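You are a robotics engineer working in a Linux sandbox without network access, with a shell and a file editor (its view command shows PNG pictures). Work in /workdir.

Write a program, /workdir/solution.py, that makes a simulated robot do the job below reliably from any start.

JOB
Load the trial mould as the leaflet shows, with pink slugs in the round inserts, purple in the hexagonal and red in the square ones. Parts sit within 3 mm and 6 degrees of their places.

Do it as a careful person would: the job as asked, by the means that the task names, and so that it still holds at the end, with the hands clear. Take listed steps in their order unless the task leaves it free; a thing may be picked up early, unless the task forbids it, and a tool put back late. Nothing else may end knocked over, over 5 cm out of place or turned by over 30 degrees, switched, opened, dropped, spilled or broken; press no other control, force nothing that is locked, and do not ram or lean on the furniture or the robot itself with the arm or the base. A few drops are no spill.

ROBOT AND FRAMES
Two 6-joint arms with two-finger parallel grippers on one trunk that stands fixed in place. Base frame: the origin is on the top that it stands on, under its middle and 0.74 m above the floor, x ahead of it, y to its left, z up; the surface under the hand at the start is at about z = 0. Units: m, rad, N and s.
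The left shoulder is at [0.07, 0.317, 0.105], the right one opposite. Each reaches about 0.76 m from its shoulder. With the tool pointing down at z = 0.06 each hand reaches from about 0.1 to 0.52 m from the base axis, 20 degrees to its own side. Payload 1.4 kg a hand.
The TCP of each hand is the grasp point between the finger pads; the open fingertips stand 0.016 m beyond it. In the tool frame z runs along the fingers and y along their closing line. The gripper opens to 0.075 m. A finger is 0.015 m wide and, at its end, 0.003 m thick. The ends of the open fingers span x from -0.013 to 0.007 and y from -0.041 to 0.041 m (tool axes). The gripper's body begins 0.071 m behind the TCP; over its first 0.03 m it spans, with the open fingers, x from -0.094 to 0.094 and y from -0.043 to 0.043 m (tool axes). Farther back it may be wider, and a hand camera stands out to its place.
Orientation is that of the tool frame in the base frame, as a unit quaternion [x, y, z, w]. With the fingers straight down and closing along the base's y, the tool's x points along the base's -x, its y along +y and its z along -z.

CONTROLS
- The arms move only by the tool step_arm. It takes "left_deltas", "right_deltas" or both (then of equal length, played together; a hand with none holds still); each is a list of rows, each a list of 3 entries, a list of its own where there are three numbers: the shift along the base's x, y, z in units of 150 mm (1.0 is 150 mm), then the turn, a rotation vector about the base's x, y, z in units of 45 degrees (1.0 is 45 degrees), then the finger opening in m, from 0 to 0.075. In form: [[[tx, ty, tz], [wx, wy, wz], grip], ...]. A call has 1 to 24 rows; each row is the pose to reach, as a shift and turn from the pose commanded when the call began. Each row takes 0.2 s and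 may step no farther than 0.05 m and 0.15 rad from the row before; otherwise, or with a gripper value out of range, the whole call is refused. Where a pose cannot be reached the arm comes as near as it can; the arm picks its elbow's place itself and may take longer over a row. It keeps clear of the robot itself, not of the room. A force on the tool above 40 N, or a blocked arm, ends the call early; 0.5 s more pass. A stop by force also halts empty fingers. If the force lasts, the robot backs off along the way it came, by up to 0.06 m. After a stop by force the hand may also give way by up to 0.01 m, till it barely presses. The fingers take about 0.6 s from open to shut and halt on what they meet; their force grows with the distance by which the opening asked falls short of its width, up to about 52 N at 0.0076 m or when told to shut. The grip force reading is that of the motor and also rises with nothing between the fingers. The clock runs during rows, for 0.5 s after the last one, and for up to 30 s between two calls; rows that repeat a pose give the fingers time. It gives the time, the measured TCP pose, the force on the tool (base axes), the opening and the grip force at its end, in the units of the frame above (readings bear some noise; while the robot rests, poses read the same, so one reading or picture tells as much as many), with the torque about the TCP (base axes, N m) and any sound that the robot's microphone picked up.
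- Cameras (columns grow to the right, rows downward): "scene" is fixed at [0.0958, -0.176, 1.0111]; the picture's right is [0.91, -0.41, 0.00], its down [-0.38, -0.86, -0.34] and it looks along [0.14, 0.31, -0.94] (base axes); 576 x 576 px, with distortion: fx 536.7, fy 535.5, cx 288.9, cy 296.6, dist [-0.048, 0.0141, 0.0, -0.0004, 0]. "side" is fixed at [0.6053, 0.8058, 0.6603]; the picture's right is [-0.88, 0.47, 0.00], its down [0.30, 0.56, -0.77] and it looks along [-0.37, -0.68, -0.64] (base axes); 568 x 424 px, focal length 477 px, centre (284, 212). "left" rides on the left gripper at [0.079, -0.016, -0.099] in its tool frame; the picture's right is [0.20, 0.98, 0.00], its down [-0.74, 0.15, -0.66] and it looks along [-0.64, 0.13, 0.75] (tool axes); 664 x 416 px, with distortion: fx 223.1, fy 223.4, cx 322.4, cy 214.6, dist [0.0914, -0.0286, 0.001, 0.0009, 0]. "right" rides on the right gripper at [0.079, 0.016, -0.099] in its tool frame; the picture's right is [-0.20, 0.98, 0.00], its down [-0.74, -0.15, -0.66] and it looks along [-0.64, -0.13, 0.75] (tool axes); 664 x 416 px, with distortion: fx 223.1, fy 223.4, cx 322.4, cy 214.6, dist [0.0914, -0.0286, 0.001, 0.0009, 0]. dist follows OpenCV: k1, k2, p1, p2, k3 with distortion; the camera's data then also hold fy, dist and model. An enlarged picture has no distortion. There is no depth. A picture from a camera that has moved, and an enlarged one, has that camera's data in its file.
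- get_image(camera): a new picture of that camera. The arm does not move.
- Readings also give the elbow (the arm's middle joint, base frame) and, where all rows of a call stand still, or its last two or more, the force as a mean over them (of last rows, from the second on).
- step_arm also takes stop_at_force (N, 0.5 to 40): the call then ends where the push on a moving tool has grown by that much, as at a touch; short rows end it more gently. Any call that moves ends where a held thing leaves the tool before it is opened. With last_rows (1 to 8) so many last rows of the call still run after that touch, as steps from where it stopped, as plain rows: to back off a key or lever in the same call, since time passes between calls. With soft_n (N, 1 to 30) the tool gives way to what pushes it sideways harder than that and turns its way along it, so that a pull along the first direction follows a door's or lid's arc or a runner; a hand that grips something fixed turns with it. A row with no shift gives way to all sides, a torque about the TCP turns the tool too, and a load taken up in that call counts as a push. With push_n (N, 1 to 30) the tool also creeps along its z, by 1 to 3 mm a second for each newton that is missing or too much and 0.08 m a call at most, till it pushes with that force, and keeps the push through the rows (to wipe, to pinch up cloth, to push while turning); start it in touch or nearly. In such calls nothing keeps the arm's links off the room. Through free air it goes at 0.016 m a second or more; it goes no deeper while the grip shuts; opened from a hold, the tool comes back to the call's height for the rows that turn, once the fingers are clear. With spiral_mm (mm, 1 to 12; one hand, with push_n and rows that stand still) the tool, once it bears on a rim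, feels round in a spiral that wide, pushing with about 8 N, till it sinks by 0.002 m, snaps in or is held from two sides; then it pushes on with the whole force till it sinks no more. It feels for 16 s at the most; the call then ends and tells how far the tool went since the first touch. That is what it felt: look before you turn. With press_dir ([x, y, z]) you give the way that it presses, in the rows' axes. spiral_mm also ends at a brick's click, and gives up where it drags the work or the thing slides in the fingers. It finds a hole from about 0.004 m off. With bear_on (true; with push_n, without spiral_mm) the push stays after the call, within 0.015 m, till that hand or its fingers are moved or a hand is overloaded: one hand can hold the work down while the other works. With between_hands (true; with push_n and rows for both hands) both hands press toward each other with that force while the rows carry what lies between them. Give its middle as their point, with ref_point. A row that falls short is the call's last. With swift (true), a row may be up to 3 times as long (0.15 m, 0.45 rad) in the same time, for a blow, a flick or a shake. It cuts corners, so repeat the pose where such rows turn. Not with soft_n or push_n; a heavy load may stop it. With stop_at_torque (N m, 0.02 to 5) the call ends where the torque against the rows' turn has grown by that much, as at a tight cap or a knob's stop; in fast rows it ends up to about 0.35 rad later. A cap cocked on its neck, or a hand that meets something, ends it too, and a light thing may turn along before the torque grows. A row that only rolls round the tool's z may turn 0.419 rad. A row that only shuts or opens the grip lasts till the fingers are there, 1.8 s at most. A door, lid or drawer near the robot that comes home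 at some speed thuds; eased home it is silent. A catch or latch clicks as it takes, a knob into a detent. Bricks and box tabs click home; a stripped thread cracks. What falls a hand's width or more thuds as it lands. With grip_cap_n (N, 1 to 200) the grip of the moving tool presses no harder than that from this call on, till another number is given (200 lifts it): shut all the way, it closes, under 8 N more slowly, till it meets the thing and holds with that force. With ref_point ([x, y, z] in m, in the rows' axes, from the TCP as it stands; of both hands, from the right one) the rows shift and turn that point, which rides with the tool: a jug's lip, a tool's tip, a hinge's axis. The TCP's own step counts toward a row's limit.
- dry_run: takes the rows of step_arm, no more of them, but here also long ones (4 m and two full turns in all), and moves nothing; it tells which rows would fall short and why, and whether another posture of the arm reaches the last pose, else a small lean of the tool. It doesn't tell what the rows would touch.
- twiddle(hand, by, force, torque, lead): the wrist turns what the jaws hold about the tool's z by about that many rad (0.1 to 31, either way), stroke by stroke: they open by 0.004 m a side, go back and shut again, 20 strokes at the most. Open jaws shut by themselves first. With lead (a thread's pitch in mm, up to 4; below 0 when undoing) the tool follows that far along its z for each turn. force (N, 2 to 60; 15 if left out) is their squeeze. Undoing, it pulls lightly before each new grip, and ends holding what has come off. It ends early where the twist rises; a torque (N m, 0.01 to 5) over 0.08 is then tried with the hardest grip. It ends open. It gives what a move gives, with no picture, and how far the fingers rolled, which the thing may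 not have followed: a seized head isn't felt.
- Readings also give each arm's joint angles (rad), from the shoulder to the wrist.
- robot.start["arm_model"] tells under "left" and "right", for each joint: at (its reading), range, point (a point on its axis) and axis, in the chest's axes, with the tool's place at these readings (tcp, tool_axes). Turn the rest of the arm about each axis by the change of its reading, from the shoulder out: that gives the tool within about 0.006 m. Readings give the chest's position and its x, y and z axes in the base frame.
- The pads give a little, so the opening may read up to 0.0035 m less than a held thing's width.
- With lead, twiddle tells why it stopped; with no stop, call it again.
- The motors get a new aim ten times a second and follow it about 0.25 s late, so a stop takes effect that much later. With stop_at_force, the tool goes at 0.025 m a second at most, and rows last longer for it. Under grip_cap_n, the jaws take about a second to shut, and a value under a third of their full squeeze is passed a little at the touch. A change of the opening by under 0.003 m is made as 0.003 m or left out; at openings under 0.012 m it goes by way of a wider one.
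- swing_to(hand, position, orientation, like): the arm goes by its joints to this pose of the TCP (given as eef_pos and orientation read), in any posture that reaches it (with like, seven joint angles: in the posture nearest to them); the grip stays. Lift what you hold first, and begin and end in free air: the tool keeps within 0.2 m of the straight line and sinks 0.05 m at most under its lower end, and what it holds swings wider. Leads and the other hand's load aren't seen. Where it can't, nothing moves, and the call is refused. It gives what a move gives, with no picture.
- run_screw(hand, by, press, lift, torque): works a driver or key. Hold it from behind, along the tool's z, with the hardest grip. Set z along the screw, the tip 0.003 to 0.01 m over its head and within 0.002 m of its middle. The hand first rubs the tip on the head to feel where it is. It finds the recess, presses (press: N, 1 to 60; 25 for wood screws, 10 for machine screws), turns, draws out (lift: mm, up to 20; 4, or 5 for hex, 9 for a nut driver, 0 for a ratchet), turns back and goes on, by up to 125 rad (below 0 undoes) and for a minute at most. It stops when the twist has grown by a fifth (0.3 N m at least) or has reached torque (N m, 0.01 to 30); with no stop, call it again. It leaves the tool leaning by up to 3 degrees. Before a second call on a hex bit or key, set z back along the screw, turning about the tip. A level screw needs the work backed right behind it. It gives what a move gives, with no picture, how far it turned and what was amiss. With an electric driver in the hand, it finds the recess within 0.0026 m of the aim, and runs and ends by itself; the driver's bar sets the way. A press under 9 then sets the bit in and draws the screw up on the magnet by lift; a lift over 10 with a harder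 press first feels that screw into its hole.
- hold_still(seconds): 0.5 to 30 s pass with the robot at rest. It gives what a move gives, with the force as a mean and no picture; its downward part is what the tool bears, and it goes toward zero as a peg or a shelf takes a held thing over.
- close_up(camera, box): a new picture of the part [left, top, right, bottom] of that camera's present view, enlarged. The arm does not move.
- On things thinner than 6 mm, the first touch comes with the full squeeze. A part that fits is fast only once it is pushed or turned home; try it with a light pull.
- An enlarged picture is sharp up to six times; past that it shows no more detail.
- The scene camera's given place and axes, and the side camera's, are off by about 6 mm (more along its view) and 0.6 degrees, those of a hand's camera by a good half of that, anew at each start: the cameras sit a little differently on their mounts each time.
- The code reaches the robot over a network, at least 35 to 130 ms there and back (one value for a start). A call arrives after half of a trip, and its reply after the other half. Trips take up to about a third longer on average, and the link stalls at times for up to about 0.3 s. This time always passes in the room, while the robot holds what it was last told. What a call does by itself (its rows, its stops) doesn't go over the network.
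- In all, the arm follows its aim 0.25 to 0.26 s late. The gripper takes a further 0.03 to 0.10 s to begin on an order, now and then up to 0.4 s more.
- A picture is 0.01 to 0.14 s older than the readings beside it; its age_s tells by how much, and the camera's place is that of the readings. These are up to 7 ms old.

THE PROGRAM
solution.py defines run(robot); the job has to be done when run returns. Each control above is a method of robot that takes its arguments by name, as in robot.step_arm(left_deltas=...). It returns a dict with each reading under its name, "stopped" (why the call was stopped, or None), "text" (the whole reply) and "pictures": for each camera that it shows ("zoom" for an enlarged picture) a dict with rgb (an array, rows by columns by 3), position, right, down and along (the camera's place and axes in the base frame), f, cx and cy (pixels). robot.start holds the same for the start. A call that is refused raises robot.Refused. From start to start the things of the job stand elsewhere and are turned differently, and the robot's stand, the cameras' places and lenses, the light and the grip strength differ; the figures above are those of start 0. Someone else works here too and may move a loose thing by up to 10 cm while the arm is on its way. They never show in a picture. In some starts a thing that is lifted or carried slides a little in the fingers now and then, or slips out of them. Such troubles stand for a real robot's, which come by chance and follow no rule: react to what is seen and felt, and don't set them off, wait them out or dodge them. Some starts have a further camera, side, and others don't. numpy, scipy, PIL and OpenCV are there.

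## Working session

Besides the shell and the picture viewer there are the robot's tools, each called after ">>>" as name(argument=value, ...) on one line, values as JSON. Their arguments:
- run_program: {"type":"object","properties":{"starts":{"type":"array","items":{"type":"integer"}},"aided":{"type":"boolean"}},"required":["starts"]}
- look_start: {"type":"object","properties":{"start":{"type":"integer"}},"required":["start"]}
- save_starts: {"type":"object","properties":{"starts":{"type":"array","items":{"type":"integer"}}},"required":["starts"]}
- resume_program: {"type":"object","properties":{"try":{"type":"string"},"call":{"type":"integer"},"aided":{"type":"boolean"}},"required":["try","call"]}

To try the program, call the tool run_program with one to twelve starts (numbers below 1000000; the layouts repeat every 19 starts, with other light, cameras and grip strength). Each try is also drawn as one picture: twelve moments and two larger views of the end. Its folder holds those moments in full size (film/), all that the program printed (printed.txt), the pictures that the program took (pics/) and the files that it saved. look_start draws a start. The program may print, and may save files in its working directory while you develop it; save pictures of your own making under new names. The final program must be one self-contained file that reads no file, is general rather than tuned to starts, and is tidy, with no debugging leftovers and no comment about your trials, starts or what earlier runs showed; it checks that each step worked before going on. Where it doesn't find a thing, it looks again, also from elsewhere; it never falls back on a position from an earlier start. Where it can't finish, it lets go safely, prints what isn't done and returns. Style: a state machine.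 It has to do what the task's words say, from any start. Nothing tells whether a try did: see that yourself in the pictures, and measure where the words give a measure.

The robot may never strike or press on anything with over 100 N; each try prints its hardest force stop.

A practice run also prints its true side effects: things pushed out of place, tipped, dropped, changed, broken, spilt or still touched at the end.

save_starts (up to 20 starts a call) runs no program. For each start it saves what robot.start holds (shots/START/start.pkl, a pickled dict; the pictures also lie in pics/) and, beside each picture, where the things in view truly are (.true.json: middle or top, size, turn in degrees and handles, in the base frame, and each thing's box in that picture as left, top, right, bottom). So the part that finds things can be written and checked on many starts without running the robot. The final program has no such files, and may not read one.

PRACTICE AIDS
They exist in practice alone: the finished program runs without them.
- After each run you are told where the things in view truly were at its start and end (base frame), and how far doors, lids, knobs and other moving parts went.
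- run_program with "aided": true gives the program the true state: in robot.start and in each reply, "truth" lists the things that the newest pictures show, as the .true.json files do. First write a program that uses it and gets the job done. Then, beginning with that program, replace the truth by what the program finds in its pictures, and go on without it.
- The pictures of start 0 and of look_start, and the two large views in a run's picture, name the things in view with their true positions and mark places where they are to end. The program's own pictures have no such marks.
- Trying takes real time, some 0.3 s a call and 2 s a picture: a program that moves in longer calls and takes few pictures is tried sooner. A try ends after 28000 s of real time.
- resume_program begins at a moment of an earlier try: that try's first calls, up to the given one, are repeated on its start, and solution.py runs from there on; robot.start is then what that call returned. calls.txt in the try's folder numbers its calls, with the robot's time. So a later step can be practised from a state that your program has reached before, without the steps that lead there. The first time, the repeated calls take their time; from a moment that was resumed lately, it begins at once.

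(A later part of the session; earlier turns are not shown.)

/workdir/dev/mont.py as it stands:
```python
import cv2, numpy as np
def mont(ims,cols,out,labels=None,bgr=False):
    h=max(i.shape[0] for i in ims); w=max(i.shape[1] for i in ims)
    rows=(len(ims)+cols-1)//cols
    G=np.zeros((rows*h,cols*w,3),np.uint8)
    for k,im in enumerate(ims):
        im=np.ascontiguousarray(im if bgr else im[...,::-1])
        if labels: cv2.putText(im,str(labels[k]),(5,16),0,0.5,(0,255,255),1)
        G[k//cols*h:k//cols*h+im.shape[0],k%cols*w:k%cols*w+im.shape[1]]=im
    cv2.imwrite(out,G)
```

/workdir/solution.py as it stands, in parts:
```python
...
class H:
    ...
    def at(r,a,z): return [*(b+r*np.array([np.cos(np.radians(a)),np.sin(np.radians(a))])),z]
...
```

View /workdir/pics/a.png

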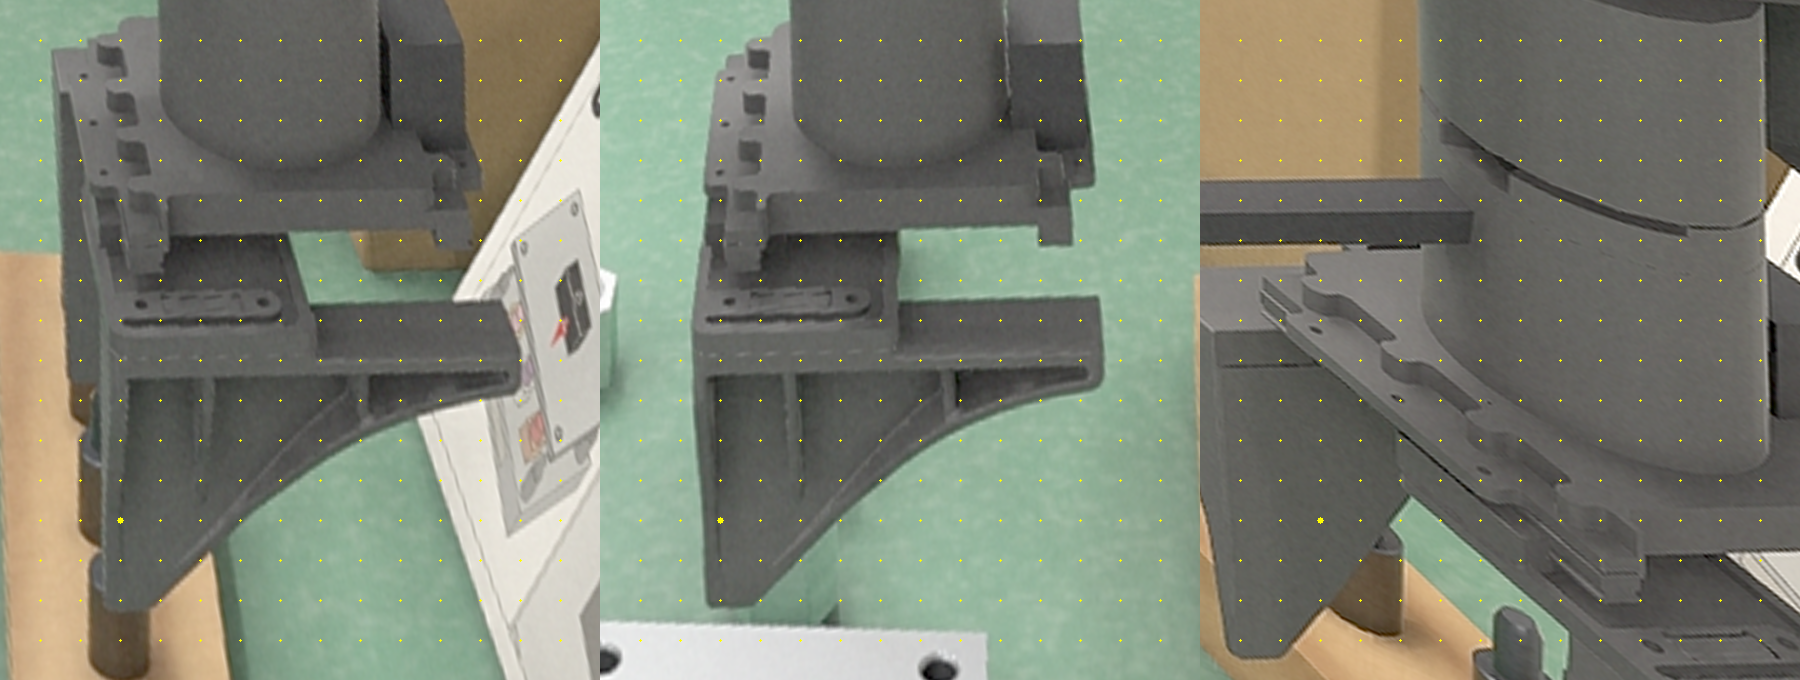

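```bash
cd /workdir; df -h . | tail -1; mkdir -p dev/src
cat > dev/src/a_geom.py <<'EOF'
"""Load the trial mould: inserts, slugs, guide pins, lid and thermometer, in the leaflet's order.

One arm does the job, guided by its hand camera.  Every part is a small edge model that is fitted
to the pictures.  Views of the mould calibrate the arm; each held part is then measured in the
fingers, steered over its hole, lowered by touch, let go and checked by sight.
"""
from dataclasses import dataclass, field

import cv2
import numpy as np
from scipy.optimize import least_squares
from scipy.spatial import ConvexHull
from scipy.spatial.transform import Rotation

MM = 0.001
DEG = np.pi / 180
UP = np.array([0.0, 0.0, 1.0])
DOWN = np.diag([-1.0, 1.0, -1.0])


# ---------------------------------------------------------------------------- poses

def turn(vector):
    """Rotation matrices from rotation vectors."""
    vector = np.asarray(vector, float)
    return Rotation.from_rotvec(vector.reshape(-1, 3)).as_matrix().reshape(vector.shape[:-1] + (3, 3))


def about(axis, angle):
    """Rotation matrices about the x (0), y (1) or z (2) axis."""
    return turn(np.multiply.outer(angle, np.eye(3)[axis]))


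def rotvec(matrix):
    return Rotation.from_matrix(matrix[..., :3, :3]).as_rotvec()


def pose(position=(0, 0, 0), rotation=np.eye(3)):
    """Homogeneous transforms; both arguments may be stacks."""
    position = np.asarray(position, float)
    result = np.zeros(np.broadcast_shapes(position.shape[:-1], rotation.shape[:-2]) + (4, 4))
    result[..., :3, :3], result[..., :3, 3], result[..., 3, 3] = rotation, position, 1
    return result


def flat_pose(x, y, z=0.0, yaw=0.0):
    return pose((x, y, z), about(2, yaw))


def inverse(transform):
    return np.linalg.inv(transform)


def apply(transform, points):
    points = np.asarray(points, float)
    if transform.ndim == 2:
        return points @ transform[:3, :3].T + transform[:3, 3]
    return points @ np.swapaxes(transform[..., :3, :3], -1, -2) + transform[..., None, :3, 3]


def shifted(transform, shift):
    return pose(shift) @ transform


def raised(transform, height):
    return shifted(transform, np.multiply.outer(height, UP))


def nudged(transform, step, pivot):
    """The transform after a small shift and turn about a pivot, all in its own axes."""
    rotation = turn(step[..., 3:])
    return transform @ pose(step[..., :3] + pivot - rotation @ pivot, rotation)


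def step_between(start, end, pivot):
    """The step with which nudged() leads from one transform to the other."""
    change = inverse(start) @ end
    return np.concatenate([change[..., :3, :3] @ pivot + change[..., :3, 3] - pivot, rotvec(change)], -1)


def yaw_of(transform):
    return np.arctan2(transform[..., 1, 0], transform[..., 0, 0])


def lean_of(transform):
    return np.arccos(np.clip(transform[2, 2], -1, 1))


def levelled(transform, z):
    return flat_pose(transform[0, 3], transform[1, 3], z, yaw_of(transform))


def wrap(angle, period=2 * np.pi):
    return (angle + period / 2) % period - period / 2


def unit(vector):
    return vector / np.maximum(np.linalg.norm(vector, axis=-1, keepdims=True), 1e-12)


def length(vector):
    return np.linalg.norm(vector, axis=-1)


def gap(first, second):
    """Horizontal distance between two poses."""
    return float(length(first[:2, 3] - second[:2, 3]))


EOF
cat > dev/src/c_shapes.py <<'EOF'
# ---------------------------------------------------------------------------- edge models

ROUND = 48
CONVEX, CONCAVE, SMOOTH = range(3)


@dataclass
class Lathe:
    """A round or polygonal surface; the profile lists (half width, z) in mm, material on its left."""
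    sides: int
    profile: list
    at: tuple = (0, 0)
    longer: float = 0.0
    solid: bool = True

    def ring(self, half, z):
        angles = (np.arange(self.sides) + 0.5) * 2 * np.pi / self.sides
        reach = half if self.sides == ROUND else half / np.cos(np.pi / self.sides)
        x = reach * np.cos(angles) + self.longer * np.sign(np.cos(angles)) + self.at[0]
        return np.column_stack([x, reach * np.sin(angles) + self.at[1], np.full(self.sides, z)]) * MM

    def normals(self, first, second):
        angles = (np.arange(self.sides) + 1) * 2 * np.pi / self.sides
        outward, upward = second[1] - first[1], first[0] - second[0]
        return unit(np.column_stack([outward * np.cos(angles), outward * np.sin(angles),
                                     np.full(self.sides, upward)]))

    def edges(self, spacing):
        """Rows of point, tangent, the two faces' normals, kind of edge and the length it stands for."""
        profile = np.array(self.profile, float)
        rows = []

        def add(start, end, normal_a, normal_b, kind):
            count = max(1, round(length(end - start) / spacing))
            for share in (np.arange(count) + 0.5) / count:
                rows.append([*(start + share * (end - start)), *unit(end - start), *normal_a, *normal_b,
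                             kind, length(end - start) / count])

        for before, here, after in zip(profile, profile[1:], profile[2:]):
            ring, below, above = self.ring(*here), self.normals(before, here), self.normals(here, after)
            (ax, ay), (bx, by) = here - before, after - here
            for k in range(self.sides):
                add(ring[k], ring[(k + 1) % self.sides], below[k], above[k], CONVEX if ax * by > ay * bx else CONCAVE)
        for first, second in zip(profile, profile[1:]):
            if self.solid and second[1] - first[1] > 2:
                low, high, faces = self.ring(*first), self.ring(*second), self.normals(first, second)
                for k in range(self.sides):
                    add(low[k], high[k], faces[k - 1], faces[k], SMOOTH if self.sides == ROUND else CONVEX)
        return np.array(rows)

    def blocks(self):
        """The convex pieces that hide what lies behind them."""
        coarse = Lathe(16 if self.sides == ROUND else self.sides, self.profile, self.at, self.longer)
        shrink = 0.98 if self.sides == ROUND else 1.0
        return [hull(np.vstack([coarse.ring(a[0] * shrink, a[1]), coarse.ring(b[0] * shrink, b[1])]))
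                for a, b in zip(self.profile, self.profile[1:]) if self.solid and b[1] - a[1] > 2]


def hull(points):
    """Face planes of the convex hull of some points."""
    return np.unique(ConvexHull(points).equations.round(7), axis=0)


def hole(sides, half, chamfer, z, at=(0, 0)):
    """The chamfered mouth of a hole in a face at height z."""
    profile = [(half + chamfer + 1, z), (half + chamfer, z), (half, z - chamfer), (half, z - chamfer - 1)]
    return Lathe(sides, profile, at, solid=False)


def bar(sides, half, low, high, chamfer=0.0, longer=0.0):
    """A plain prism or cylinder."""
    wall = [(half, low), (half, high)] if not chamfer else \
        [(half - chamfer, low), (half, low + chamfer), (half, high - chamfer), (half - chamfer, high)]
    return Lathe(sides, [(0, low), *wall, (0, high)], longer=longer)


class Shape:
    """A rigid thing made of lathes, with its origin in the middle of its underside."""

    def __init__(self, name, lathes, symmetry, spacing=2 * MM):
        self.name, self.lathes, self.symmetry = name, lathes, symmetry
        self.edges = np.vstack([lathe.edges(spacing) for lathe in lathes])
        self.blocks = [block for lathe in lathes for block in lathe.blocks()]
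        self.height = self.edges[:, 2].max()
        self.radius = length(self.edges[:, :2]).max()
        self.middle = np.array([0, 0, self.height / 2])

    def edges_facing(self, eye):
        """Points, tangents and weights of the edges that are turned towards an eye."""
        edges = self.edges
        sight = unit(eye - edges[:, :3])
        first, second = (sight * edges[:, 6:9]).sum(1) > 0, (sight * edges[:, 9:12]).sum(1) > 0
        outline = (first != second) & (edges[:, 12] != CONCAVE)
        crease = first & second & (edges[:, 12] != SMOOTH)
        sharp = (edges[:, 6:9] * edges[:, 9:12]).sum(1) < 0.3
        weight = np.where(outline, 1.0, np.where(sharp, 0.7, 0.3)) * edges[:, 13]
        keep = outline | crease
        return edges[keep, :3], edges[keep, 3:6], weight[keep]


def hidden(points, eye, blocks, margin):
    """Which points lie behind one of the convex blocks, each grown by the margin."""
    result = np.zeros(len(points), bool)
    for planes in blocks:
        start = points @ planes[:, :3].T + planes[:, 3] - margin
        end = planes[:, :3] @ eye + planes[:, 3] - margin
        with np.errstate(divide="ignore", invalid="ignore"):
            crossing = start / (start - end)
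        enter = np.where(start > 0, np.where(end > 0, np.inf, crossing), 0).max(1)
        leave = np.where((start <= 0) & (end > 0), crossing, 1).min(1)
        result |= enter < leave
    return result


def placed(blocks, transform):
    return [planes @ inverse(transform) for planes in blocks]


EOF
cat > dev/src/d_parts.py <<'EOF'
CORNERS = [(x, y) for x in (-86, 86) for y in (-50, 50)]
POCKETS = {"round": (ROUND, 16.0, -50), "hexagonal": (6, 15.0, 0), "square": (4, 14.0, 50)}
ROWS = (-28, 28)

MOULD = Shape("mould", [bar(4, 64, 0, 28, longer=36)]
              + [hole(ROUND, 5.4, 1, 28, at) for at in CORNERS]
              + [hole(sides, half + 0.5, 1, 28, (x, y)) for sides, half, x in POCKETS.values() for y in ROWS],
              symmetry=1, spacing=3 * MM)
INSERTS = {name: Shape(f"{name} insert", [bar(sides, half, 0, 28), hole(ROUND, 10, 1, 28)], sides)
           for name, (sides, half, _) in POCKETS.items()}
SLUGS = {colour: Shape(f"{colour} slug", [bar(ROUND, 9, 0, 22, 1)], ROUND) for colour in ("pink", "purple", "red")}
PIN = Shape("guide pin", [Lathe(ROUND, [(0, 0), (5, 0), (5, 12), (9, 12), (9, 40), (5, 40), (5, 53), (3.5, 57), (0, 57)])], ROUND)
LID = Shape("lid", [bar(4, 64, 0, 6, longer=36), bar(4, 11, 6, 30, longer=21), hole(ROUND, 3.5, 1.5, 30)]
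            + [hole(ROUND, 5.6, 0.6, 6, at) for at in CORNERS], symmetry=2, spacing=3 * MM)
DIAL = Shape("thermometer", [Lathe(ROUND, [(0, 0), (3, 0), (3, 20), (18, 20), (18, 32), (0, 32)])], ROUND)
RACK = Shape("rack", [bar(4, 25, 0, 24, longer=95)], symmetry=2, spacing=3 * MM)

FINGER = np.array([(x, y, z) for z, front, back, thick in ((16, 6, -5, 3), (-5, 8, -25, 7), (-58, 9, -95, 29))
                   for x in (front, back) for y in (0, thick)]) * MM
PALM = hull(np.array([(x, y, z) for x in (12, -95) for y in (-70, 70) for z in (-56, -130)]) * MM)
FINGER_BLOCKS = [hull(FINGER), hull(FINGER * [1, -1, 1])]


def hand_blocks(opening):
    """The fingers and the palm, in the tool frame."""
    return [FINGER_BLOCKS[0] @ pose((0, -opening / 2, 0)), FINGER_BLOCKS[1] @ pose((0, opening / 2, 0)), PALM]


EOF
cat > dev/src/e_view.py <<'EOF'
# ---------------------------------------------------------------------------- pictures and fitting

class View:
    """A picture with its lens, the camera's pose and the blocks that hide parts of the scene."""

    def __init__(self, picture, camera, blocks=()):
        self.rgb, self.camera, self.blocks = picture["rgb"], camera, list(blocks)
        self.size = np.array(self.rgb.shape[1::-1])
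        self.focal = np.array([picture["f"], picture.get("fy", picture["f"])])
        self.centre = np.array([picture["cx"], picture["cy"]]) - 0.5
        self.distortion = np.array(picture.get("dist", np.zeros(5)), float)
        self.tone = cv2.GaussianBlur(np.sqrt(self.rgb.astype(np.float32) / 255), (0, 0), 0.7)
        self.fields = {}

    @property
    def eye(self):
        return self.camera[:3, 3]

    def project(self, points):
        local = (np.asarray(points) - self.eye) @ self.camera[:3, :3]
        depth = np.maximum(local[..., 2], 1e-4)
        x, y = local[..., 0] / depth, local[..., 1] / depth
        k1, k2, p1, p2, k3 = self.distortion
        square = np.minimum(x * x + y * y, 3.0)
        gain = 1 + square * (k1 + square * (k2 + square * k3))
        return np.stack([x * gain + 2 * p1 * x * y + p2 * (square + 2 * x * x),
                         y * gain + p1 * (square + 2 * y * y) + 2 * p2 * x * y], -1) * self.focal + self.centre

    def rays(self, pixels):
        ideal = cv2.undistortPoints(((np.reshape(pixels, (-1, 1, 2)) - self.centre) / self.focal),
                                    np.eye(3), self.distortion)[:, 0]
        return unit(np.column_stack([ideal, np.ones(len(ideal))])) @ self.camera[:3, :3].T

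    def on_plane(self, pixels, z):
        rays = self.rays(pixels)
        return self.eye + rays * ((z - self.eye[2]) / np.minimum(rays[:, 2], -1e-3))[:, None]

    def inside(self, pixels, border=3):
        return ((pixels > border) & (pixels < self.size - 1 - border)).all(-1)

    def sees(self, points, blocks=()):
        return self.inside(self.project(points)) & ~hidden(points, self.eye, self.blocks + list(blocks), 1 * MM)

    def scale_at(self, point):
        """Pixels per metre at a point."""
        return self.focal[0] / max((point - self.eye) @ self.camera[:3, 2], 0.03)

    @staticmethod
    def sample(image, pixels):
        pixels = pixels.astype(np.float32)
        return cv2.remap(image, pixels[..., 0], pixels[..., 1], cv2.INTER_LINEAR, borderMode=cv2.BORDER_REPLICATE)

    def edge_field(self, blur):
        """Edge strength as a vector at twice the edge normal's angle, spread over about blur pixels."""
        level = max(0, round(2 * np.log2(max(blur, 1))))
        if not self.fields:
            gx, gy = (cv2.Sobel(self.tone, cv2.CV_32F, *order) / 8 for order in ((1, 0), (0, 1)))
            doubled = np.dstack([(gx * gx - gy * gy).sum(2), 2 * (gx * gy).sum(2)])
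            power = length(doubled)[..., None]
            self.fields[None] = doubled / (power + 0.02 ** 2 + power ** 1.5 * 0)
        if level not in self.fields:
            self.fields[level] = cv2.GaussianBlur(self.fields[None], (0, 0), 2 ** (level / 2))
        return self.fields[level]


class Outline:
    """The visible edge points of a shape at some pose in a view, and how they move with the pose."""

    def __init__(self, view, shape, where, blocks=()):
        eye = apply(inverse(where), view.eye)
        points, tangents, weights = shape.edges_facing(eye)
        keep = ~hidden(points + 2 * MM * unit(eye - points), eye, shape.blocks, -0.1 * MM)
        self.whole = weights[keep].sum()
        keep[keep] = view.sees(apply(where, points[keep]), blocks)
        points, tangents, self.weights = points[keep], tangents[keep], weights[keep]
        world = apply(where, points)
        self.pixels = view.project(world)
        slide = np.stack([view.project(world + 1e-5 * axis) - self.pixels for axis in where[:3, :3].T], -1) / 1e-5
        self.motion = np.concatenate([slide, np.cross((points - shape.middle)[:, None], slide)], -1)
        run = np.einsum("nij,nj->ni", slide, tangents)
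        self.scale = view.scale_at(apply(where, shape.middle))
        self.weights = self.weights * np.minimum(length(run) / self.scale, 1)
        self.along = unit(run)
        self.across = self.along[:, ::-1] * [1, -1]

    def support(self, view, steps, blur):
        """Mean edge support after each of many small changes of pose."""
        every = max(1, len(self.pixels) // 150)
        across, weights = self.across[::every], self.weights[::every]
        moved = self.pixels[::every] + (steps @ self.motion[::every].reshape(-1, 6).T).reshape(len(steps), -1, 2)
        doubled = np.column_stack([across[:, 0] ** 2 - across[:, 1] ** 2, 2 * across[:, 0] * across[:, 1]])
        values = view.sample(view.edge_field(blur), moved) * view.inside(moved, 0)[..., None]
        return values.reshape(len(steps), -1) @ (doubled * weights[:, None]).ravel() / weights.sum()

    def match(self, view, reach):
        """Distance to the likeliest picture edge across each point, and how clear that edge is."""
        offsets = np.arange(-reach - 1.5, reach + 1.51, 0.5)
        line = self.pixels[:, None] + offsets[:, None] * self.across[:, None]
        profile = sum(view.sample(view.tone, line + k * self.along[:, None]) for k in (-1.2, 0, 1.2)) / 3
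        slope = length(profile[:, 3:] - profile[:, :-3]) / 1.5
        offsets = offsets[1:-2] + 0.25
        peaks = (slope[:, 1:-1] >= slope[:, :-2]) & (slope[:, 1:-1] > slope[:, 2:])
        appeal = peaks * np.sqrt(slope[:, 1:-1]) * np.exp(-(offsets[1:-1] / reach) ** 2)
        rows, best = np.arange(len(slope)), appeal.argmax(1) + 1
        left, top, right = (slope[rows, best + k] for k in (-1, 0, 1))
        distance = offsets[best] + np.clip(0.25 * (left - right) / np.minimum(left - 2 * top + right, -1e-9), -0.5, 0.5)
        return distance, top ** 2 / (top ** 2 + 0.015 ** 2) * (appeal.max(1) > 0)


@dataclass
class Fit:
    """A fitted pose: the share of edges found, the share of them in view, and the information gained."""
    where: np.ndarray
    quality: float = 0.0
    seen: float = 0.0
    information: np.ndarray = field(default_factory=lambda: np.zeros((6, 6)))


def spread(shift, rise, lean, yaw):
    """Standard deviations of a pose, from mm and degrees."""
    return np.array([shift * MM, shift * MM, rise * MM, lean * DEG, lean * DEG, yaw * DEG]) + 1e-6


def refine(views, shape, start, prior, sigma, blocks=(), reaches=(2.0, 1.2, 0.7, 0.5, 0.4)):
    """Pull a shape's edges on to those in the pictures, looking less far (mm) in each round."""
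    where = start
    for reach in reaches:
        slopes, distances, weights, widths, seen = [], [], [], [], 0.0
        for view in views:
            outline = Outline(view, shape, where, blocks)
            if len(outline.pixels) < 8:
                continue
            pixels = max(reach * MM * outline.scale, 1.5)
            distance, clarity = outline.match(view, pixels)
            noise = np.hypot(0.35, 0.08 * MM * outline.scale)
            slopes.append(np.einsum("ni,nij->nj", outline.across, outline.motion) / noise)
            distances.append(distance / noise)
            weights.append(np.column_stack([outline.weights, clarity]))
            widths.append(np.full(len(distance), max(0.3 * pixels / noise, 1.0)))
            seen = max(seen, outline.weights.sum() / outline.whole)
        if not slopes:
            return Fit(where)
        slopes, distances, weights, widths = map(np.concatenate, (slopes, distances, weights, widths))
        drift, step = step_between(prior, where, shape.middle), np.zeros(6)
        for _ in range(5):
            trust = weights.prod(1) / (4 * MM) / (1 + ((distances - slopes @ step) / widths) ** 2) ** 1.5
            information = slopes.T @ (slopes * trust[:, None])
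            step = np.linalg.solve(information + np.diag(sigma ** -2), slopes.T @ (trust * distances) - drift / sigma ** 2)
        where = nudged(where, step, shape.middle)
    found = weights.prod(1) * np.exp(-0.5 * ((distances - slopes @ step) / 2.0) ** 2)
    return Fit(where, found.sum() / weights[:, 0].sum(), seen, information)


def locate(views, shape, guesses, sigma, blocks=(), tries=600, keep=3):
    """Best fit of a shape near any of the guessed poses, each uncertain by sigma."""
    random, view, leads = np.random.default_rng(0), views[0], []
    play = max(sigma[:3].max(), sigma[3:5].max() * shape.radius / 2)
    for guess in guesses:
        outline = Outline(view, shape, guess, blocks)
        if len(outline.pixels) < 8:
            continue
        steps, size = np.zeros((1, 6)), 1.0
        while True:
            blur = max(0.4 * size * play, 0.5 * MM) * outline.scale
            steps = np.vstack([steps, steps[random.integers(len(steps), size=tries)]
                               + random.normal(size=(tries, 6)) * sigma * size])
            score = outline.support(view, steps, blur) * np.exp(-0.02 * ((steps / sigma) ** 2).sum(1))
            steps, size = steps[np.argsort(-score)[:12]], size / 2
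            if size * play < 0.4 * MM:
                break
        leads.append((score.max(), nudged(guess, steps[0], shape.middle), guess))
    leads.sort(key=lambda lead: -lead[0])
    fits = [refine(views, shape, start, guess, sigma, blocks) for _, start, guess in leads[:keep]]
    return max(fits, key=lambda fit: fit.quality * min(fit.seen, 0.5), default=Fit(guesses[0]))


EOF
cat > dev/src/f_kin.py <<'EOF'
# ---------------------------------------------------------------------------- kinematics and calibration

class Linkage:
    """The arm's geometry.  Angles: swing, shoulder, elbow, wrist pitch, wrist side tilt and roll."""

    LOW = np.array([-2.4, -1.53, 0.42, -1.53, -1.53, -2.05])
    HIGH = np.array([2.4, 2.05, 3.05, 1.53, 1.53, 2.05])

    def __init__(self, model, chest):
        points, axes = np.array(model["point"]) + chest, np.array(model["axis"])
        self.foot = points[0] * [1, 1, 0]
        self.shoulder = np.array([length(points[1, :2] - points[0, :2]), 0, points[1, 2]])
        self.upper, self.fore = length(points[3] - points[1]), length(points[4] - points[3])
        self.crank = model["at"][3] - np.arccos(unit(points[3] - points[1]) @ unit(points[4] - points[3]))
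        wrist = points[5] + axes[5] * ((points[6] - points[5]) @ axes[5])
        self.drop = length(wrist - points[4])
        self.tool = np.array(model["tool_axes"]) @ (np.array(model["tcp"]) + chest - wrist)

    def joints(self, angles):
        """Places of the shoulder, elbow, pitch joint and wrist, and the tool's rotation."""
        swing, shoulder, elbow, pitch, side, roll = np.moveaxis(angles, -1, 0)
        plane, places = about(2, swing), [np.broadcast_to(self.shoulder, angles.shape[:-1] + (3,))]
        for link, angle in ((self.upper, shoulder), (self.fore, shoulder + elbow - self.crank),
                            (self.drop, shoulder + elbow + pitch)):
            places.append(places[-1] + link * np.stack([np.sin(angle), 0 * angle, np.cos(angle)], -1))
        rotation = plane @ about(1, shoulder + elbow + pitch - np.pi) @ about(0, side) @ about(2, roll) @ DOWN
        return [self.foot + np.einsum("...ij,...j->...i", plane, place) for place in places], rotation

    def forward(self, angles):
        places, rotation = self.joints(angles)
        return pose(places[-1] + rotation @ self.tool, rotation)

    def solve(self, tool):
        """Angles for tool poses; out of reach, the elbow comes out straight."""
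        wrist = tool[..., :3, 3] - tool[..., :3, :3] @ self.tool - self.foot
        swing = np.arctan2(wrist[..., 1], wrist[..., 0])
        local = about(2, -swing) @ tool[..., :3, :3] @ DOWN
        tilt = np.arctan2(-local[..., 0, 2], local[..., 2, 2])
        out = length(wrist[..., :2]) - self.drop * np.sin(tilt) - self.shoulder[0]
        up = wrist[..., 2] + self.drop * np.cos(tilt) - self.shoulder[2]
        bend = np.arccos(np.clip((out ** 2 + up ** 2 - self.upper ** 2 - self.fore ** 2)
                                 / (2 * self.upper * self.fore), -1, 1))
        shoulder = np.arctan2(out, up) - np.arctan2(self.fore * np.sin(bend), self.upper + self.fore * np.cos(bend))
        elbow = bend + self.crank
        return np.stack([swing, shoulder, elbow, np.pi - tilt - shoulder - elbow,
                         -np.arcsin(np.clip(local[..., 1, 2], -1, 1)),
                         np.arctan2(local[..., 1, 0], local[..., 1, 1])], -1)


class Calibration:
    """The joints' zero errors and the camera's place on the hand, from views of the mould and fingertips."""

    TIP = np.array([6.0, 1.3, 16.0]) * MM
    SIGMA = np.r_[np.array([0.01, 2, 2, 5, 3, 5]) * DEG, spread(3.5, 3.5, 0.35, 0.35), 2 * MM]
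    PLAY = np.array([0.03, 0.05, 0.05, 0.15, 0.2, 0.2]) * DEG

    def __init__(self, linkage, nominal_mount):
        self.linkage, self.nominal_mount = linkage, nominal_mount
        self.values = np.zeros(13)
        self.sightings, self.tips = [], []

    def true_tool(self, reading, values=None):
        values = self.values if values is None else values
        return raised(self.linkage.forward(self.linkage.solve(reading) + values[:6]), values[12])

    def angles_for(self, tool):
        return self.linkage.solve(raised(tool, -self.values[12])) - self.values[:6]

    def reading_for(self, tool):
        return self.linkage.forward(self.angles_for(tool))

    def mount(self, values=None):
        values = self.values if values is None else values
        return nudged(self.nominal_mount, values[6:12], np.zeros(3))

    def add_tips(self, opening, rays):
        """Directions, in the camera's axes, in which the two fingertips were seen."""
        self.tips += [(self.TIP * [1, side, 1] + [0, side * opening / 2, 0], ray) for side, ray in zip((-1, 1), rays)]

    def add_sighting(self, reading, camera, fit):
        """A fit of the mould, weighted by its information and by the play in the joints."""
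        angles, relative = self.linkage.solve(reading), inverse(camera) @ fit.where
        wobble = self.linkage.forward(angles + np.diag(self.PLAY)) @ inverse(self.linkage.forward(angles))
        play = step_between(fit.where, wobble @ fit.where, MOULD.middle)
        covariance = np.linalg.inv(fit.information + np.eye(6)) + play.T @ play + np.diag(spread(0.15, 0.15, 0.05, 0.05) ** 2)
        self.sightings.append((reading, relative, np.linalg.cholesky(np.linalg.inv(covariance)).T))

    def solve(self, mould):
        """Update the calibration; returns the mould's pose in the corrected frame."""
        readings, relatives, weights = map(np.array, zip(*self.sightings))

        def residuals(x):
            seen = self.true_tool(readings, x) @ self.mount(x) @ relatives
            errors = step_between(seen, flat_pose(x[13], x[14], 0, x[15]), MOULD.middle)
            tips = [np.cross(apply(inverse(self.mount(x)), tip), ray) / (0.3 * MM) for tip, ray in self.tips]
            return np.concatenate([np.einsum("nij,nj->ni", weights, errors).ravel(), *tips, x[:13] / self.SIGMA])

        start = np.r_[self.values, mould[0, 3], mould[1, 3], yaw_of(mould)]
        result = least_squares(residuals, start, x_scale=0.01, loss="soft_l1", f_scale=2.0)
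        self.values = result.x[:13]
        return flat_pose(result.x[13], result.x[14], 0, result.x[15])


def camera_pose(picture):
    axes = np.column_stack([picture["right"], picture["down"], picture["along"]])
    return pose(picture["position"], Rotation.from_matrix(axes).as_matrix())


def fingertip_rays(view, tool, opening):
    """Directions in which a view shows the two open fingertips against the bare table, or None."""
    rays = []
    for side in (-1, 1):
        tip = apply(tool, Calibration.TIP * [1, side, 1] + [0, side * opening / 2, 0])
        expected, scale = view.project(tip), view.scale_at(tip)
        inward = view.project(tip - 15 * MM * tool[:3, 2] - 4 * MM * tool[:3, 0] + side * 2 * MM * tool[:3, 1])
        outward = unit(expected - inward)
        grid = np.moveaxis(np.mgrid[-16:16:0.1, -16:16:0.1], 0, -1) @ np.array([outward, outward[::-1] * [1, -1]])
        pixels = expected + grid * MM * scale
        patch = view.sample(view.rgb, pixels).astype(np.float32)
        green = cv2.GaussianBlur(patch[..., 1], (0, 0), 1.5)
        dark, bright = np.percentile(green[:40], 5), np.median(green[-80:])
        count, labels, stats, _ = cv2.connectedComponentsWithStats((green < (dark + bright) / 2).astype(np.uint8))
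        rooted = [k for k in range(1, count) if stats[k, cv2.CC_STAT_TOP] == 0]
        if bright < 1.4 * dark or not rooted:
            return None
        rows, columns = np.nonzero(labels == max(rooted, key=lambda k: stats[k, cv2.CC_STAT_AREA]))
        end, shank = rows > rows.max() - 8, np.abs(rows - (rows.max() - 40)) < 3
        if not (60 < rows.max() < 280 and np.ptp(columns[end]) < 45 and 30 < np.ptp(columns[shank]) < 90):
            return None
        rays.append(view.rays(pixels[rows.max(), round(columns[end].mean())])[0] @ view.camera[:3, :3])
    return rays


EOF
cat > dev/build.py <<'EOF'
import sys,glob
src=''.join(open(f).read() for f in sorted(glob.glob('/workdir/dev/src/*.py'))).rstrip()+'\n'
open('/workdir/dev/core.py','w').write(src)
if sys.argv[1:]!=['core']:
    for f in sys.argv[1:]: src+='\n\n'+open(f).read()
    open('/workdir/solution.py','w').write(src)
EOF
cat > dev/viz.py <<'EOF'
import sys,pickle; sys.path.insert(0,'/workdir/dev')
from core import *
from mont import mont
np.set_printoptions(precision=2,suppress=True,linewidth=170)
def draw(view,items,up=1,crop=None):
    im=cv2.resize(view.rgb,None,fx=up,fy=up,interpolation=cv2.INTER_CUBIC)
    for it in items:
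        shape,where=it[:2]
        o=Outline(view,shape,where,it[2] if len(it)>2 else ())
        if not len(o.pixels): continue
        d,c=o.match(view,max(1.5,0.4*MM*o.scale))
        for u,dd,cc in zip(o.pixels,d,c):
            cv2.circle(im,tuple(np.round(((u+.5)*up-.5)*16).astype(int)),8,(255,0,0) if abs(dd)<0.8 and cc>.4 else (0,80,255),-1,cv2.LINE_AA,4)
    return im
EOF
cat > dev/t3.py <<'EOF'
from viz import *
import time
ims=[]
for st in (0,7,14):
    L=pickle.load(open(f'runs/005_start{st}/log.pkl','rb')); S=pickle.load(open(f'shots/{st}/start.pkl','rb')); sd=L[0]['cam']
    t=[t for t in L[3]['truth'] if t['name']=='mould base'][0]
    Tm=flat_pose(*t['centre'][:2],0,np.radians(t['yaw']))
    lk=Linkage(S['arm_model'][sd],S['chest position'])
    rd=lambda r:pose(r[sd+'_eef_pos'],Rotation.from_quat(r[sd+'_orientation']).as_matrix())
    cal=Calibration(lk,inverse(rd(S))@camera_pose(S['pictures'][sd]))
    if st==0: print(vars(lk)); print(lk.solve(rd(S)),S[sd+'_joint angles'], 1000*(lk.forward(lk.solve(rd(S)))-rd(S))[:3,3])
    for l in L:
        reading=camera_pose(l['pic'])@inverse(cal.nominal_mount); tool=cal.true_tool(reading); w=l['reading'][sd+'_grip_width']
        if l['tag'][:2]=='fz':
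            v=View(l['pic'],tool@cal.mount()); rays=fingertip_rays(v,tool,w)
            if rays is None: print('  no tips',w); continue
            print('  tips',w,[1000*np.cross(apply(inverse(cal.mount()),cal.TIP*[1,s,1]+[0,s*w/2,0]),r)[:2] for s,r in zip((-1,1),rays)])
    for l in L[2:19]:
        reading=camera_pose(l['pic'])@inverse(cal.nominal_mount); tool=cal.true_tool(reading)
        v=View(l['pic'],tool@cal.mount(),placed(hand_blocks(0.075),tool)); t0=time.time()
        first=len(cal.sightings)<3
        f=locate([v],MOULD,[Tm@flat_pose(0,0,0,a*DEG) for a in ((-6,0,6) if first else (0,))],spread(15,6,4,3) if first else spread(3,2,1,1),tries=2000 if first else 600)
        t1=time.time(); e=step_between(Tm,f.where,MOULD.middle)
        if f.quality>.45: cal.add_sighting(reading,v.camera,f); Tm=cal.solve(Tm)
        print(st,'q %.2f seen %.2f'%(f.quality,f.seen),e[:3]*1000,e[3:]/DEG,'%.2f %.2f'%(t1-t0,time.time()-t1), np.sqrt(np.diag(np.linalg.inv(f.information)))/spread(1,1,1,1))
        if l is L[17]: ims.append(draw(v,[(MOULD,f.where)]))
    print(cal.values[:6]/DEG,cal.values[6:9]*1000,cal.values[9:12]/DEG,cal.values[12]*1000)
mont(ims,3,'pics/a.png')
EOF
python3 dev/build.py core && python3 dev/t3.py
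```

```text
/dev/vda        252G  1.7G   80G   2% /
{'foot': array([0.06, 0.3 , 0.  ]), 'shoulder': array([0.02, 0.  , 0.11]), 'upper': np.float64(0.2640625115384613), 'fore': np.float64(0.25217454272784956), 'crank': np.float64(0.24033790359191354), 'drop': np.float64(0.0739625335518853), 'tool': array([0.04, 0.  , 0.17])}
[ 1.03  0.02  1.76  1.35  0.01 -1.02] [-1.03, 0.021, 0.0, 1.766, 1.351, 1.578, -1.021] [0. 0. 0.]
  tips 0.075 [array([-1.19,  0.27]), array([-0.54, -0.85])]
  no tips 0.0499
  no tips 0.0299
  tips 0.018 [array([-0.94,  0.03]), array([-0.86, -0.37])]
  tips 0.004 [array([-2.07,  6.84]), array([-1.02, -0.18])]
0 q 0.77 seen 0.74 [19.1   2.86  9.58] [-3.27 -2.9   0.85] 0.56 0.19 [0.29 0.25 0.28 0.09 0.07 0.06]
0 q 0.78 seen 0.87 [ 6.12 -7.94 -4.97] [-0.55 -1.44 -0.34] 0.55 0.11 [0.04 0.05 0.08 0.06 0.08 0.04]
0 q 0.75 seen 0.86 [-2.78 -0.95 -0.33] [-0.45  0.2   0.05] 0.55 0.06 [0.04 0.04 0.08 0.07 0.08 0.03]
0 q 0.69 seen 0.76 [-0.89 -1.16 -2.  ] [1.2  0.6  0.07] 0.09 0.07 [0.04 0.05 0.13 0.13 0.09 0.04]
0 q 0.75 seen 0.64 [-1.9   1.    0.43] [-0.61  0.7   0.27] 0.09 0.07 [0.06 0.05 0.1  0.08 0.07 0.05]
0 q 0.82 seen 0.78 [0.68 1.14 1.2 ] [-0.11 -0.14 -0.02] 0.09 0.06 [0.04 0.06 0.07 0.05 0.06 0.04]
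0 q 0.78 seen 0.85 [ 3.   -2.85 -0.59] [-0.17 -0.58 -0.57] 0.09 0.07 [0.05 0.05 0.08 0.06 0.09 0.04]
0 q 0.74 seen 0.81 [ 1.33 -1.37 -0.51] [ 0.34 -0.23 -0.4 ] 0.09 0.06 [0.03 0.05 0.1  0.09 0.08 0.04]
0 q 0.76 seen 0.72 [ 0.2  -0.69  0.57] [ 0.07 -0.15 -0.37] 0.08 0.05 [0.07 0.04 0.12 0.15 0.08 0.04]
0 q 0.76 seen 0.57 [ 0.03 -0.4   0.35] [-0.26  0.03  0.  ] 0.08 0.04 [0.1  0.04 0.11 0.11 0.07 0.05]
0 q 0.77 seen 0.49 [ 0.81 -0.18  0.13] [ 0.23 -0.3  -0.25] 0.08 0.04 [0.06 0.07 0.11 0.11 0.08 0.06]
0 q 0.73 seen 0.88 [-0.84  0.09 -0.71] [-0.16  0.14 -0.01] 0.09 0.06 [0.04 0.03 0.06 0.05 0.05 0.02]
0 q 0.80 seen 0.86 [ 0.9  -0.27 -0.07] [-0.17 -0.26 -0.06] 0.09 0.04 [0.05 0.04 0.07 0.05 0.06 0.03]
0 q 0.74 seen 0.89 [-0.47 -1.12 -0.41] [-0.08 -0.07 -0.04] 0.09 0.06 [0.05 0.05 0.1  0.09 0.1  0.04]
0 q 0.74 seen 0.91 [-0.86 -0.15  0.06] [-0.04 -0.23  0.01] 0.09 0.05 [0.05 0.05 0.1  0.08 0.1  0.04]
0 q 0.75 seen 0.92 [-0.75 -0.07  0.08] [-0.15 -0.14  0.03] 0.09 0.04 [0.03 0.03 0.06 0.05 0.07 0.02]
0 q 0.78 seen 0.94 [-0.75 -0.08  0.05] [-0.02 -0.11  0.03] 0.09 0.05 [0.05 0.04 0.1  0.08 0.1  0.03]
[-0.    0.09 -0.14 -4.49  0.46 -0.57] [-0.42 -0.49 -2.19] [0.11 0.18 0.18] 1.419864482232144
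  no tips 0.0751
  no tips 0.05
  no tips 0.03
  no tips 0.0181
  no tips 0.0041
7 q 0.74 seen 0.83 [ 1.35 -3.57 -2.54] [-0.75 -0.39 -0.96] 0.58 0.10 [0.05 0.04 0.12 0.11 0.12 0.04]
7 q 0.71 seen 0.85 [0.48 2.03 0.73] [-1.07 -0.14 -0.13] 0.56 0.07 [0.04 0.03 0.07 0.08 0.08 0.03]
7 q 0.71 seen 0.85 [-2.86 -1.62  0.23] [-0.42  0.48  0.38] 0.62 0.08 [0.04 0.03 0.07 0.07 0.08 0.03]
7 q 0.76 seen 0.76 [-0.73 -1.44 -1.75] [1.04 0.42 0.37] 0.08 0.07 [0.04 0.04 0.11 0.16 0.08 0.03]
7 q 0.73 seen 0.66 [ 1.62 -0.7   0.33] [-0.59  0.3   0.01] 0.09 0.07 [0.06 0.04 0.1  0.11 0.07 0.05]
7 q 0.74 seen 0.70 [ 0.08  0.66 -0.05] [ 0.1  -0.32 -0.07] 0.08 0.05 [0.04 0.05 0.06 0.06 0.06 0.04]
7 q 0.70 seen 0.84 [ 0.7  -0.83  0.52] [-0.39 -0.29 -0.37] 0.09 0.05 [0.04 0.03 0.07 0.08 0.08 0.03]
7 q 0.74 seen 0.81 [ 0.1  -0.67 -0.31] [ 0.63  0.13 -0.27] 0.09 0.05 [0.04 0.04 0.1  0.14 0.08 0.04]
7 q 0.73 seen 0.73 [-0.42 -0.46  0.28] [ 0.15 -0.12 -0.1 ] 0.08 0.06 [0.06 0.04 0.09 0.16 0.07 0.04]
7 q 0.75 seen 0.59 [-0.13 -0.25  0.42] [ 0.3  -0.15  0.13] 0.06 0.03 [0.07 0.03 0.08 0.12 0.07 0.05]
7 q 0.74 seen 0.45 [0.22 0.67 0.62] [-0.64 -0.43 -0.2 ] 0.05 0.02 [0.08 0.07 0.14 0.15 0.1  0.06]
7 q 0.74 seen 0.86 [ 0.21  0.43 -0.54] [-0.03  0.22 -0.11] 0.06 0.03 [0.04 0.03 0.07 0.06 0.06 0.02]
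7 q 0.64 seen 0.70 [ 0.58 -1.04 -0.05] [0.16 0.43 0.23] 0.06 0.03 [0.04 0.04 0.08 0.1  0.07 0.03]
7 q 0.74 seen 0.73 [-0.47  0.67  0.93] [0.19 0.08 0.16] 0.06 0.03 [0.06 0.05 0.12 0.19 0.11 0.04]
7 q 0.73 seen 0.77 [-0.7   0.17  0.68] [ 0.15 -0.13  0.17] 0.06 0.02 [0.06 0.05 0.12 0.18 0.11 0.04]
7 q 0.72 seen 0.77 [-0.68  0.25  0.66] [-0.41 -0.23  0.08] 0.06 0.03 [0.03 0.03 0.08 0.11 0.07 0.03]
7 q 0.76 seen 0.80 [-0.61 -0.03  0.61] [-0.08 -0.18  0.09] 0.06 0.02 [0.05 0.05 0.12 0.17 0.11 0.04]
[-0.   -0.3   0.34 -2.02  0.56  1.09] [-0.97  0.73 -3.05] [ 0.32 -0.06 -0.03] 1.075514242982325
  no tips 0.075
  tips 0.05 [array([ 3.14, -1.09]), array([ 3.38, -1.17])]
  no tips 0.03
  tips 0.0181 [array([ 3.27, -1.2 ]), array([ 3.61, -1.62])]
  tips 0.004 [array([ 3.33, -1.31]), array([ 2.2 , -8.33])]
14 q 0.75 seen 0.69 [11.57  4.26 -4.2 ] [ 1.38 -0.69  7.02] 0.36 0.10 [0.06 0.04 0.17 0.16 0.14 0.03]
14 q 0.72 seen 0.75 [-6.18 -5.32  0.21] [0.33 0.04 0.02] 0.49 0.12 [0.05 0.03 0.08 0.15 0.09 0.03]
14 q 0.71 seen 0.68 [ 1.37 -0.38  0.54] [-0.09  0.13  0.07] 0.52 0.06 [0.04 0.05 0.08 0.13 0.08 0.04]
14 q 0.69 seen 0.75 [ 0.45 -1.35 -0.31] [-0.12  0.76  0.16] 0.08 0.07 [0.05 0.03 0.09 0.15 0.1  0.03]
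14 q 0.70 seen 0.65 [-0.88  3.17 -0.41] [0.71 0.35 0.24] 0.08 0.05 [0.05 0.05 0.09 0.11 0.07 0.04]
14 q 0.72 seen 0.45 [0.8  1.94 0.39] [ 0.44 -0.48  0.11] 0.08 0.05 [0.07 0.06 0.11 0.12 0.09 0.07]
14 q 0.71 seen 0.72 [ 0.32 -0.58  0.27] [-0.54 -0.15 -0.24] 0.09 0.04 [0.05 0.04 0.08 0.15 0.09 0.03]
14 q 0.74 seen 0.67 [ 0.51 -0.5   0.55] [ 0.24  0.18 -0.35] 0.09 0.05 [0.07 0.04 0.13 0.14 0.09 0.04]
14 q 0.70 seen 0.79 [ 1.18 -0.16 -0.34] [ 0.11  0.04 -0.33] 0.09 0.06 [0.04 0.05 0.09 0.1  0.08 0.04]
14 q 0.73 seen 0.67 [ 1.88 -0.55 -0.28] [-0.28  0.02 -0.11] 0.08 0.07 [0.05 0.05 0.09 0.08 0.06 0.04]
14 q 0.79 seen 0.19 [ 2.14  0.32 -0.5 ] [-0.14 -0.52 -0.19] 0.05 0.02 [0.28 0.22 0.96 0.3  0.48 0.16]
14 q 0.69 seen 0.66 [-0.11  0.23 -0.86] [-0.23  0.28 -0.13] 0.06 0.02 [0.04 0.03 0.09 0.1  0.08 0.03]
14 q 0.71 seen 0.49 [ 0.4  -1.03  0.46] [ 0.4  -0.04  0.14] 0.06 0.02 [0.06 0.06 0.18 0.16 0.16 0.05]
14 q 0.78 seen 0.46 [-0.57 -0.58  0.64] [-0.51 -0.43 -0.06] 0.05 0.02 [0.1  0.09 0.49 0.28 0.32 0.08]
14 q 0.76 seen 0.51 [-1.33 -0.83  1.29] [0.13 0.12 0.15] 0.06 0.02 [0.07 0.06 0.34 0.23 0.26 0.05]
14 q 0.74 seen 0.52 [-1.03 -0.78  0.62] [-0.05  0.01  0.09] 0.06 0.02 [0.04 0.04 0.21 0.14 0.17 0.03]
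14 q 0.77 seen 0.56 [-1.   -0.68  1.14] [0.09 0.11 0.16] 0.05 0.02 [0.07 0.06 0.29 0.23 0.23 0.05]
[-0.   -0.05 -0.25  1.09  0.17 -7.39] [0.09 4.43 1.84] [ 0.67 -0.06 -0.  ] -0.40376785713419333
```

```bash
cd /workdir; cat > dev/exp1.py <<'EOF'
import pickle
class H:
    def __init__(s,robot,side):
        s.robot=robot; s.side=side; s.r=robot.start; s.grip=0.075; s.log=[]
        s.lk=Linkage(s.r['arm_model'][side],s.r['chest position']); s.cal=Calibration(s.lk,inverse(s.reading)@camera_pose(s.r['pictures'][side]))
    @property
    def reading(s): return pose(s.r[s.side+'_eef_pos'],Rotation.from_quat(s.r[s.side+'_orientation']).as_matrix())
    @property
    def tool(s): return s.cal.true_tool(s.reading)
    def go(s,T,grip=None,step=0.04,hold=0,n=1,**kw):
        if grip is not None: s.grip=grip
        for _ in range(n):
            G=s.cal.reading_for(T); dp=G[:3,3]-s.reading[:3,3]; dw=rotvec(G@inverse(s.reading))
            k=max(1,int(np.ceil(max(length(dp)/step,length(dw)/0.13))))
            rows=[[list(dp*min(i,k)/k/0.15),list(dw*min(i,k)/k/(np.pi/4)),s.grip] for i in range(1,k+1+hold)]
            s.r=s.robot.step_arm(**{s.side+'_deltas':rows},**kw)
            if s.r['stopped']: print('STOPPED',s.r['stopped'])
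    def close(s,g,**kw):
        s.grip=g; s.r=s.robot.step_arm(**{s.side+'_deltas':[[[0,0,0],[0,0,0],g]]*3},**kw)
    def show(s,tag):
        r=s.r; print(tag,r['clock'],np.round(s.tool[:3,3],4),'F',r[s.side+'_contact_force'],'w',r[s.side+'_grip_width'],r[s.side+'_grip_force'],[l for l in r['text'].split('\n') if not l.startswith(('left','right','chest','clock'))])
    def pic(s,tag,cam=None,box=None,**kw):
        cam=cam or s.side
        r=s.robot.get_image(camera=cam) if box is None else s.robot.close_up(camera=cam,box=[int(b) for b in box])
        p=list(r['pictures'].values())[0]; w=s.r[s.side+'_grip_width']
        if cam==s.side:
            s.lastreading=camera_pose(p)@inverse(s.cal.nominal_mount); tool=s.cal.true_tool(s.lastreading)
            v=View(p,tool@s.cal.mount(),placed(hand_blocks(w),tool))
        else: tool=s.tool; v=View(p,camera_pose(p))
        s.log.append(dict(tag=tag,cam=cam,pic=p,camera=v.camera,tool=tool,w=w,**kw))
        return v
    def zoom(s,tag,X,half,cam=None,**kw):
        cam=cam or s.side
        v=View(s.robot.start['pictures'][cam],s.tool@s.cal.mount() if cam==s.side else s.ext@camera_pose(s.robot.start['pictures'][cam]))
        u=v.project(X); hp=max(half*v.scale_at(X),v.size[1]/12)*v.size/v.size[1]
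        lo=np.clip(u-hp,0,v.size-2*hp)
        return s.pic(tag,cam,[*lo,*(lo+2*hp)],**kw)
def tp(p,yaw,tilt=0): return pose(p,about(2,yaw)@about(1,-tilt*DEG)@DOWN)
def run(robot):
    T=robot.start['truth']; tr=lambda t:flat_pose(*t['centre'][:2],t['foot_top_z'][0],t['yaw']*DEG)
    Tm=Tm0=tr([t for t in T if t['name']=='mould base'][0])
    side='left' if Tm[1,3]>0 else 'right'
    h=H(robot,side); foot=h.lk.foot
    azof=lambda p:np.arctan2(*(p-foot)[1::-1])
    try:
        m=Tm[:3,3]; az=azof(m); c=foot+0.21*unit(m-foot)
        for (z,yaw,tilt) in [(0.15,0,0),(0.12,50,0),(0.11,80,15),(0.11,0,0),(0.12,-50,0),(0.11,-80,15),(0.10,0,5)]:
            h.go(tp(c+z*UP,az+yaw*DEG,tilt)); v=h.pic('m'); first=len(h.cal.sightings)<3
            f=locate([v],MOULD,[Tm@flat_pose(0,0,0,a*DEG) for a in ((-6,0,6) if first else (0,))],spread(15,6,4,3) if first else spread(3,2,1,1),tries=2000)
            h.cal.add_sighting(h.lastreading,v.camera,f); Tm=h.cal.solve(Tm); print('q',f.quality)
        for x,y in ((-.05,-.028),(.05,.028),(-.086,.05)): h.zoom('mz',apply(Tm,[x,y,.028]),0.035,where=Tm)
        E=h.ext=Tm@inverse(Tm0); print(h.cal.values)
        h.go(tp(foot+[0.12,-0.2*(1 if side=='right' else -1),0.16],-1.2 if side=='right' else 1.2)); 
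        for g in (0.075,0.05,0.03,0.018):
            h.close(g); h.pic('fz',box=[200,130,450,287])
        def far(name): 
            L=[E@tr(t) for t in T if t['name']==name]; return min(L,key=lambda W:abs(length(W[:2,3]-foot[:2])-0.27))
        pins=sorted([E@tr(t) for t in T if t['name']=='guide pin'],key=lambda W:W[1,3]); ax=unit(pins[0][:3,3]-pins[1][:3,3])
        dial=shifted(pins[0],ax*0.05+[0,0,-0.008])
        for name,W,zt,op,sym,tilt in [('round',far('round insert'),.028,.055,0,0),('hexagonal',far('hexagonal insert'),.028,.055,6,0),('square',far('square insert'),.028,.055,4,0),('slug',far('silicone slug'),.022,.04,0,0),('pin',pins[0],.036,.04,0,12),('dial',dial,.041,.056,0,12)]:
            p=W[:3,3]; a=azof(p)
            if sym: a=a+wrap(yaw_of(W)+np.pi/2-a,2*np.pi/sym)
            if name in('pin','dial'): a=np.arctan2(ax[1],ax[0])+np.pi/2
            G=tp(p+zt*UP+0.002*np.array([np.cos(a),np.sin(a),0])*-1,a,tilt)
            h.go(raised(h.tool,0.12-h.tool[2,3])); h.go(raised(G,0.12-G[2,3]),grip=op); h.go(raised(G,0.04),n=2)
            v=h.zoom(name+' pre',p+0.02*UP,0.035,where=W)
            if name=='dial':
                f=locate([v],DIAL,[W],spread(4,2,0.01,0.01)); print('dial',f.quality,1000*(f.where-W)[:3,3]); G=shifted(G,(f.where-W)[:3,3]*[1,1,0])
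            h.go(G,step=0.01,n=2,stop_at_force=10); h.show(name+' down'); h.zoom(name+' at',p+0.02*UP,0.03,where=W)
            h.close(0.0,grip_cap_n=6 if name=='slug' else 25); h.show(name+' shut'); hold=inverse(h.tool)@W; T0=h.tool
            h.zoom(name+' shut',p+0.02*UP,0.03,where=W)
            h.go(raised(T0,0.045),step=0.01); h.show(name+' up')
            h.zoom(name+' up',(h.tool@hold)[:3,3]+0.02*UP,0.03,where=h.tool@hold)
            for cam in('scene','side'): h.zoom(name+' ext',(h.tool@hold)[:3,3]+0.01*UP,0.04,cam,where=h.tool@hold)
            h.go(raised(T0,0.026 if name in('pin','dial') else 0.004),step=0.01,n=2); h.go(raised(T0,0.0),step=0.004,stop_at_force=8); h.show(name+' back')
            h.close(op); h.go(raised(h.tool,0.05))
        h.go(raised(h.tool,0.12-h.tool[2,3]))
        h.go(tp([0.36,-0.2,0.12],0.3,5),grip=0.075); h.pic('rack',pins=pins); h.zoom('rack',(pins[1][:3,3]+pins[0][:3,3])/2,0.08,pins=pins)
        h.go(tp([0.35,-0.55,0.12],-0.7,5)); h.pic('lid')
    finally: pickle.dump(h.log,open('log.pkl','wb'))
EOF
python3 dev/build.py dev/exp1.py
```

```text
(no output)
```

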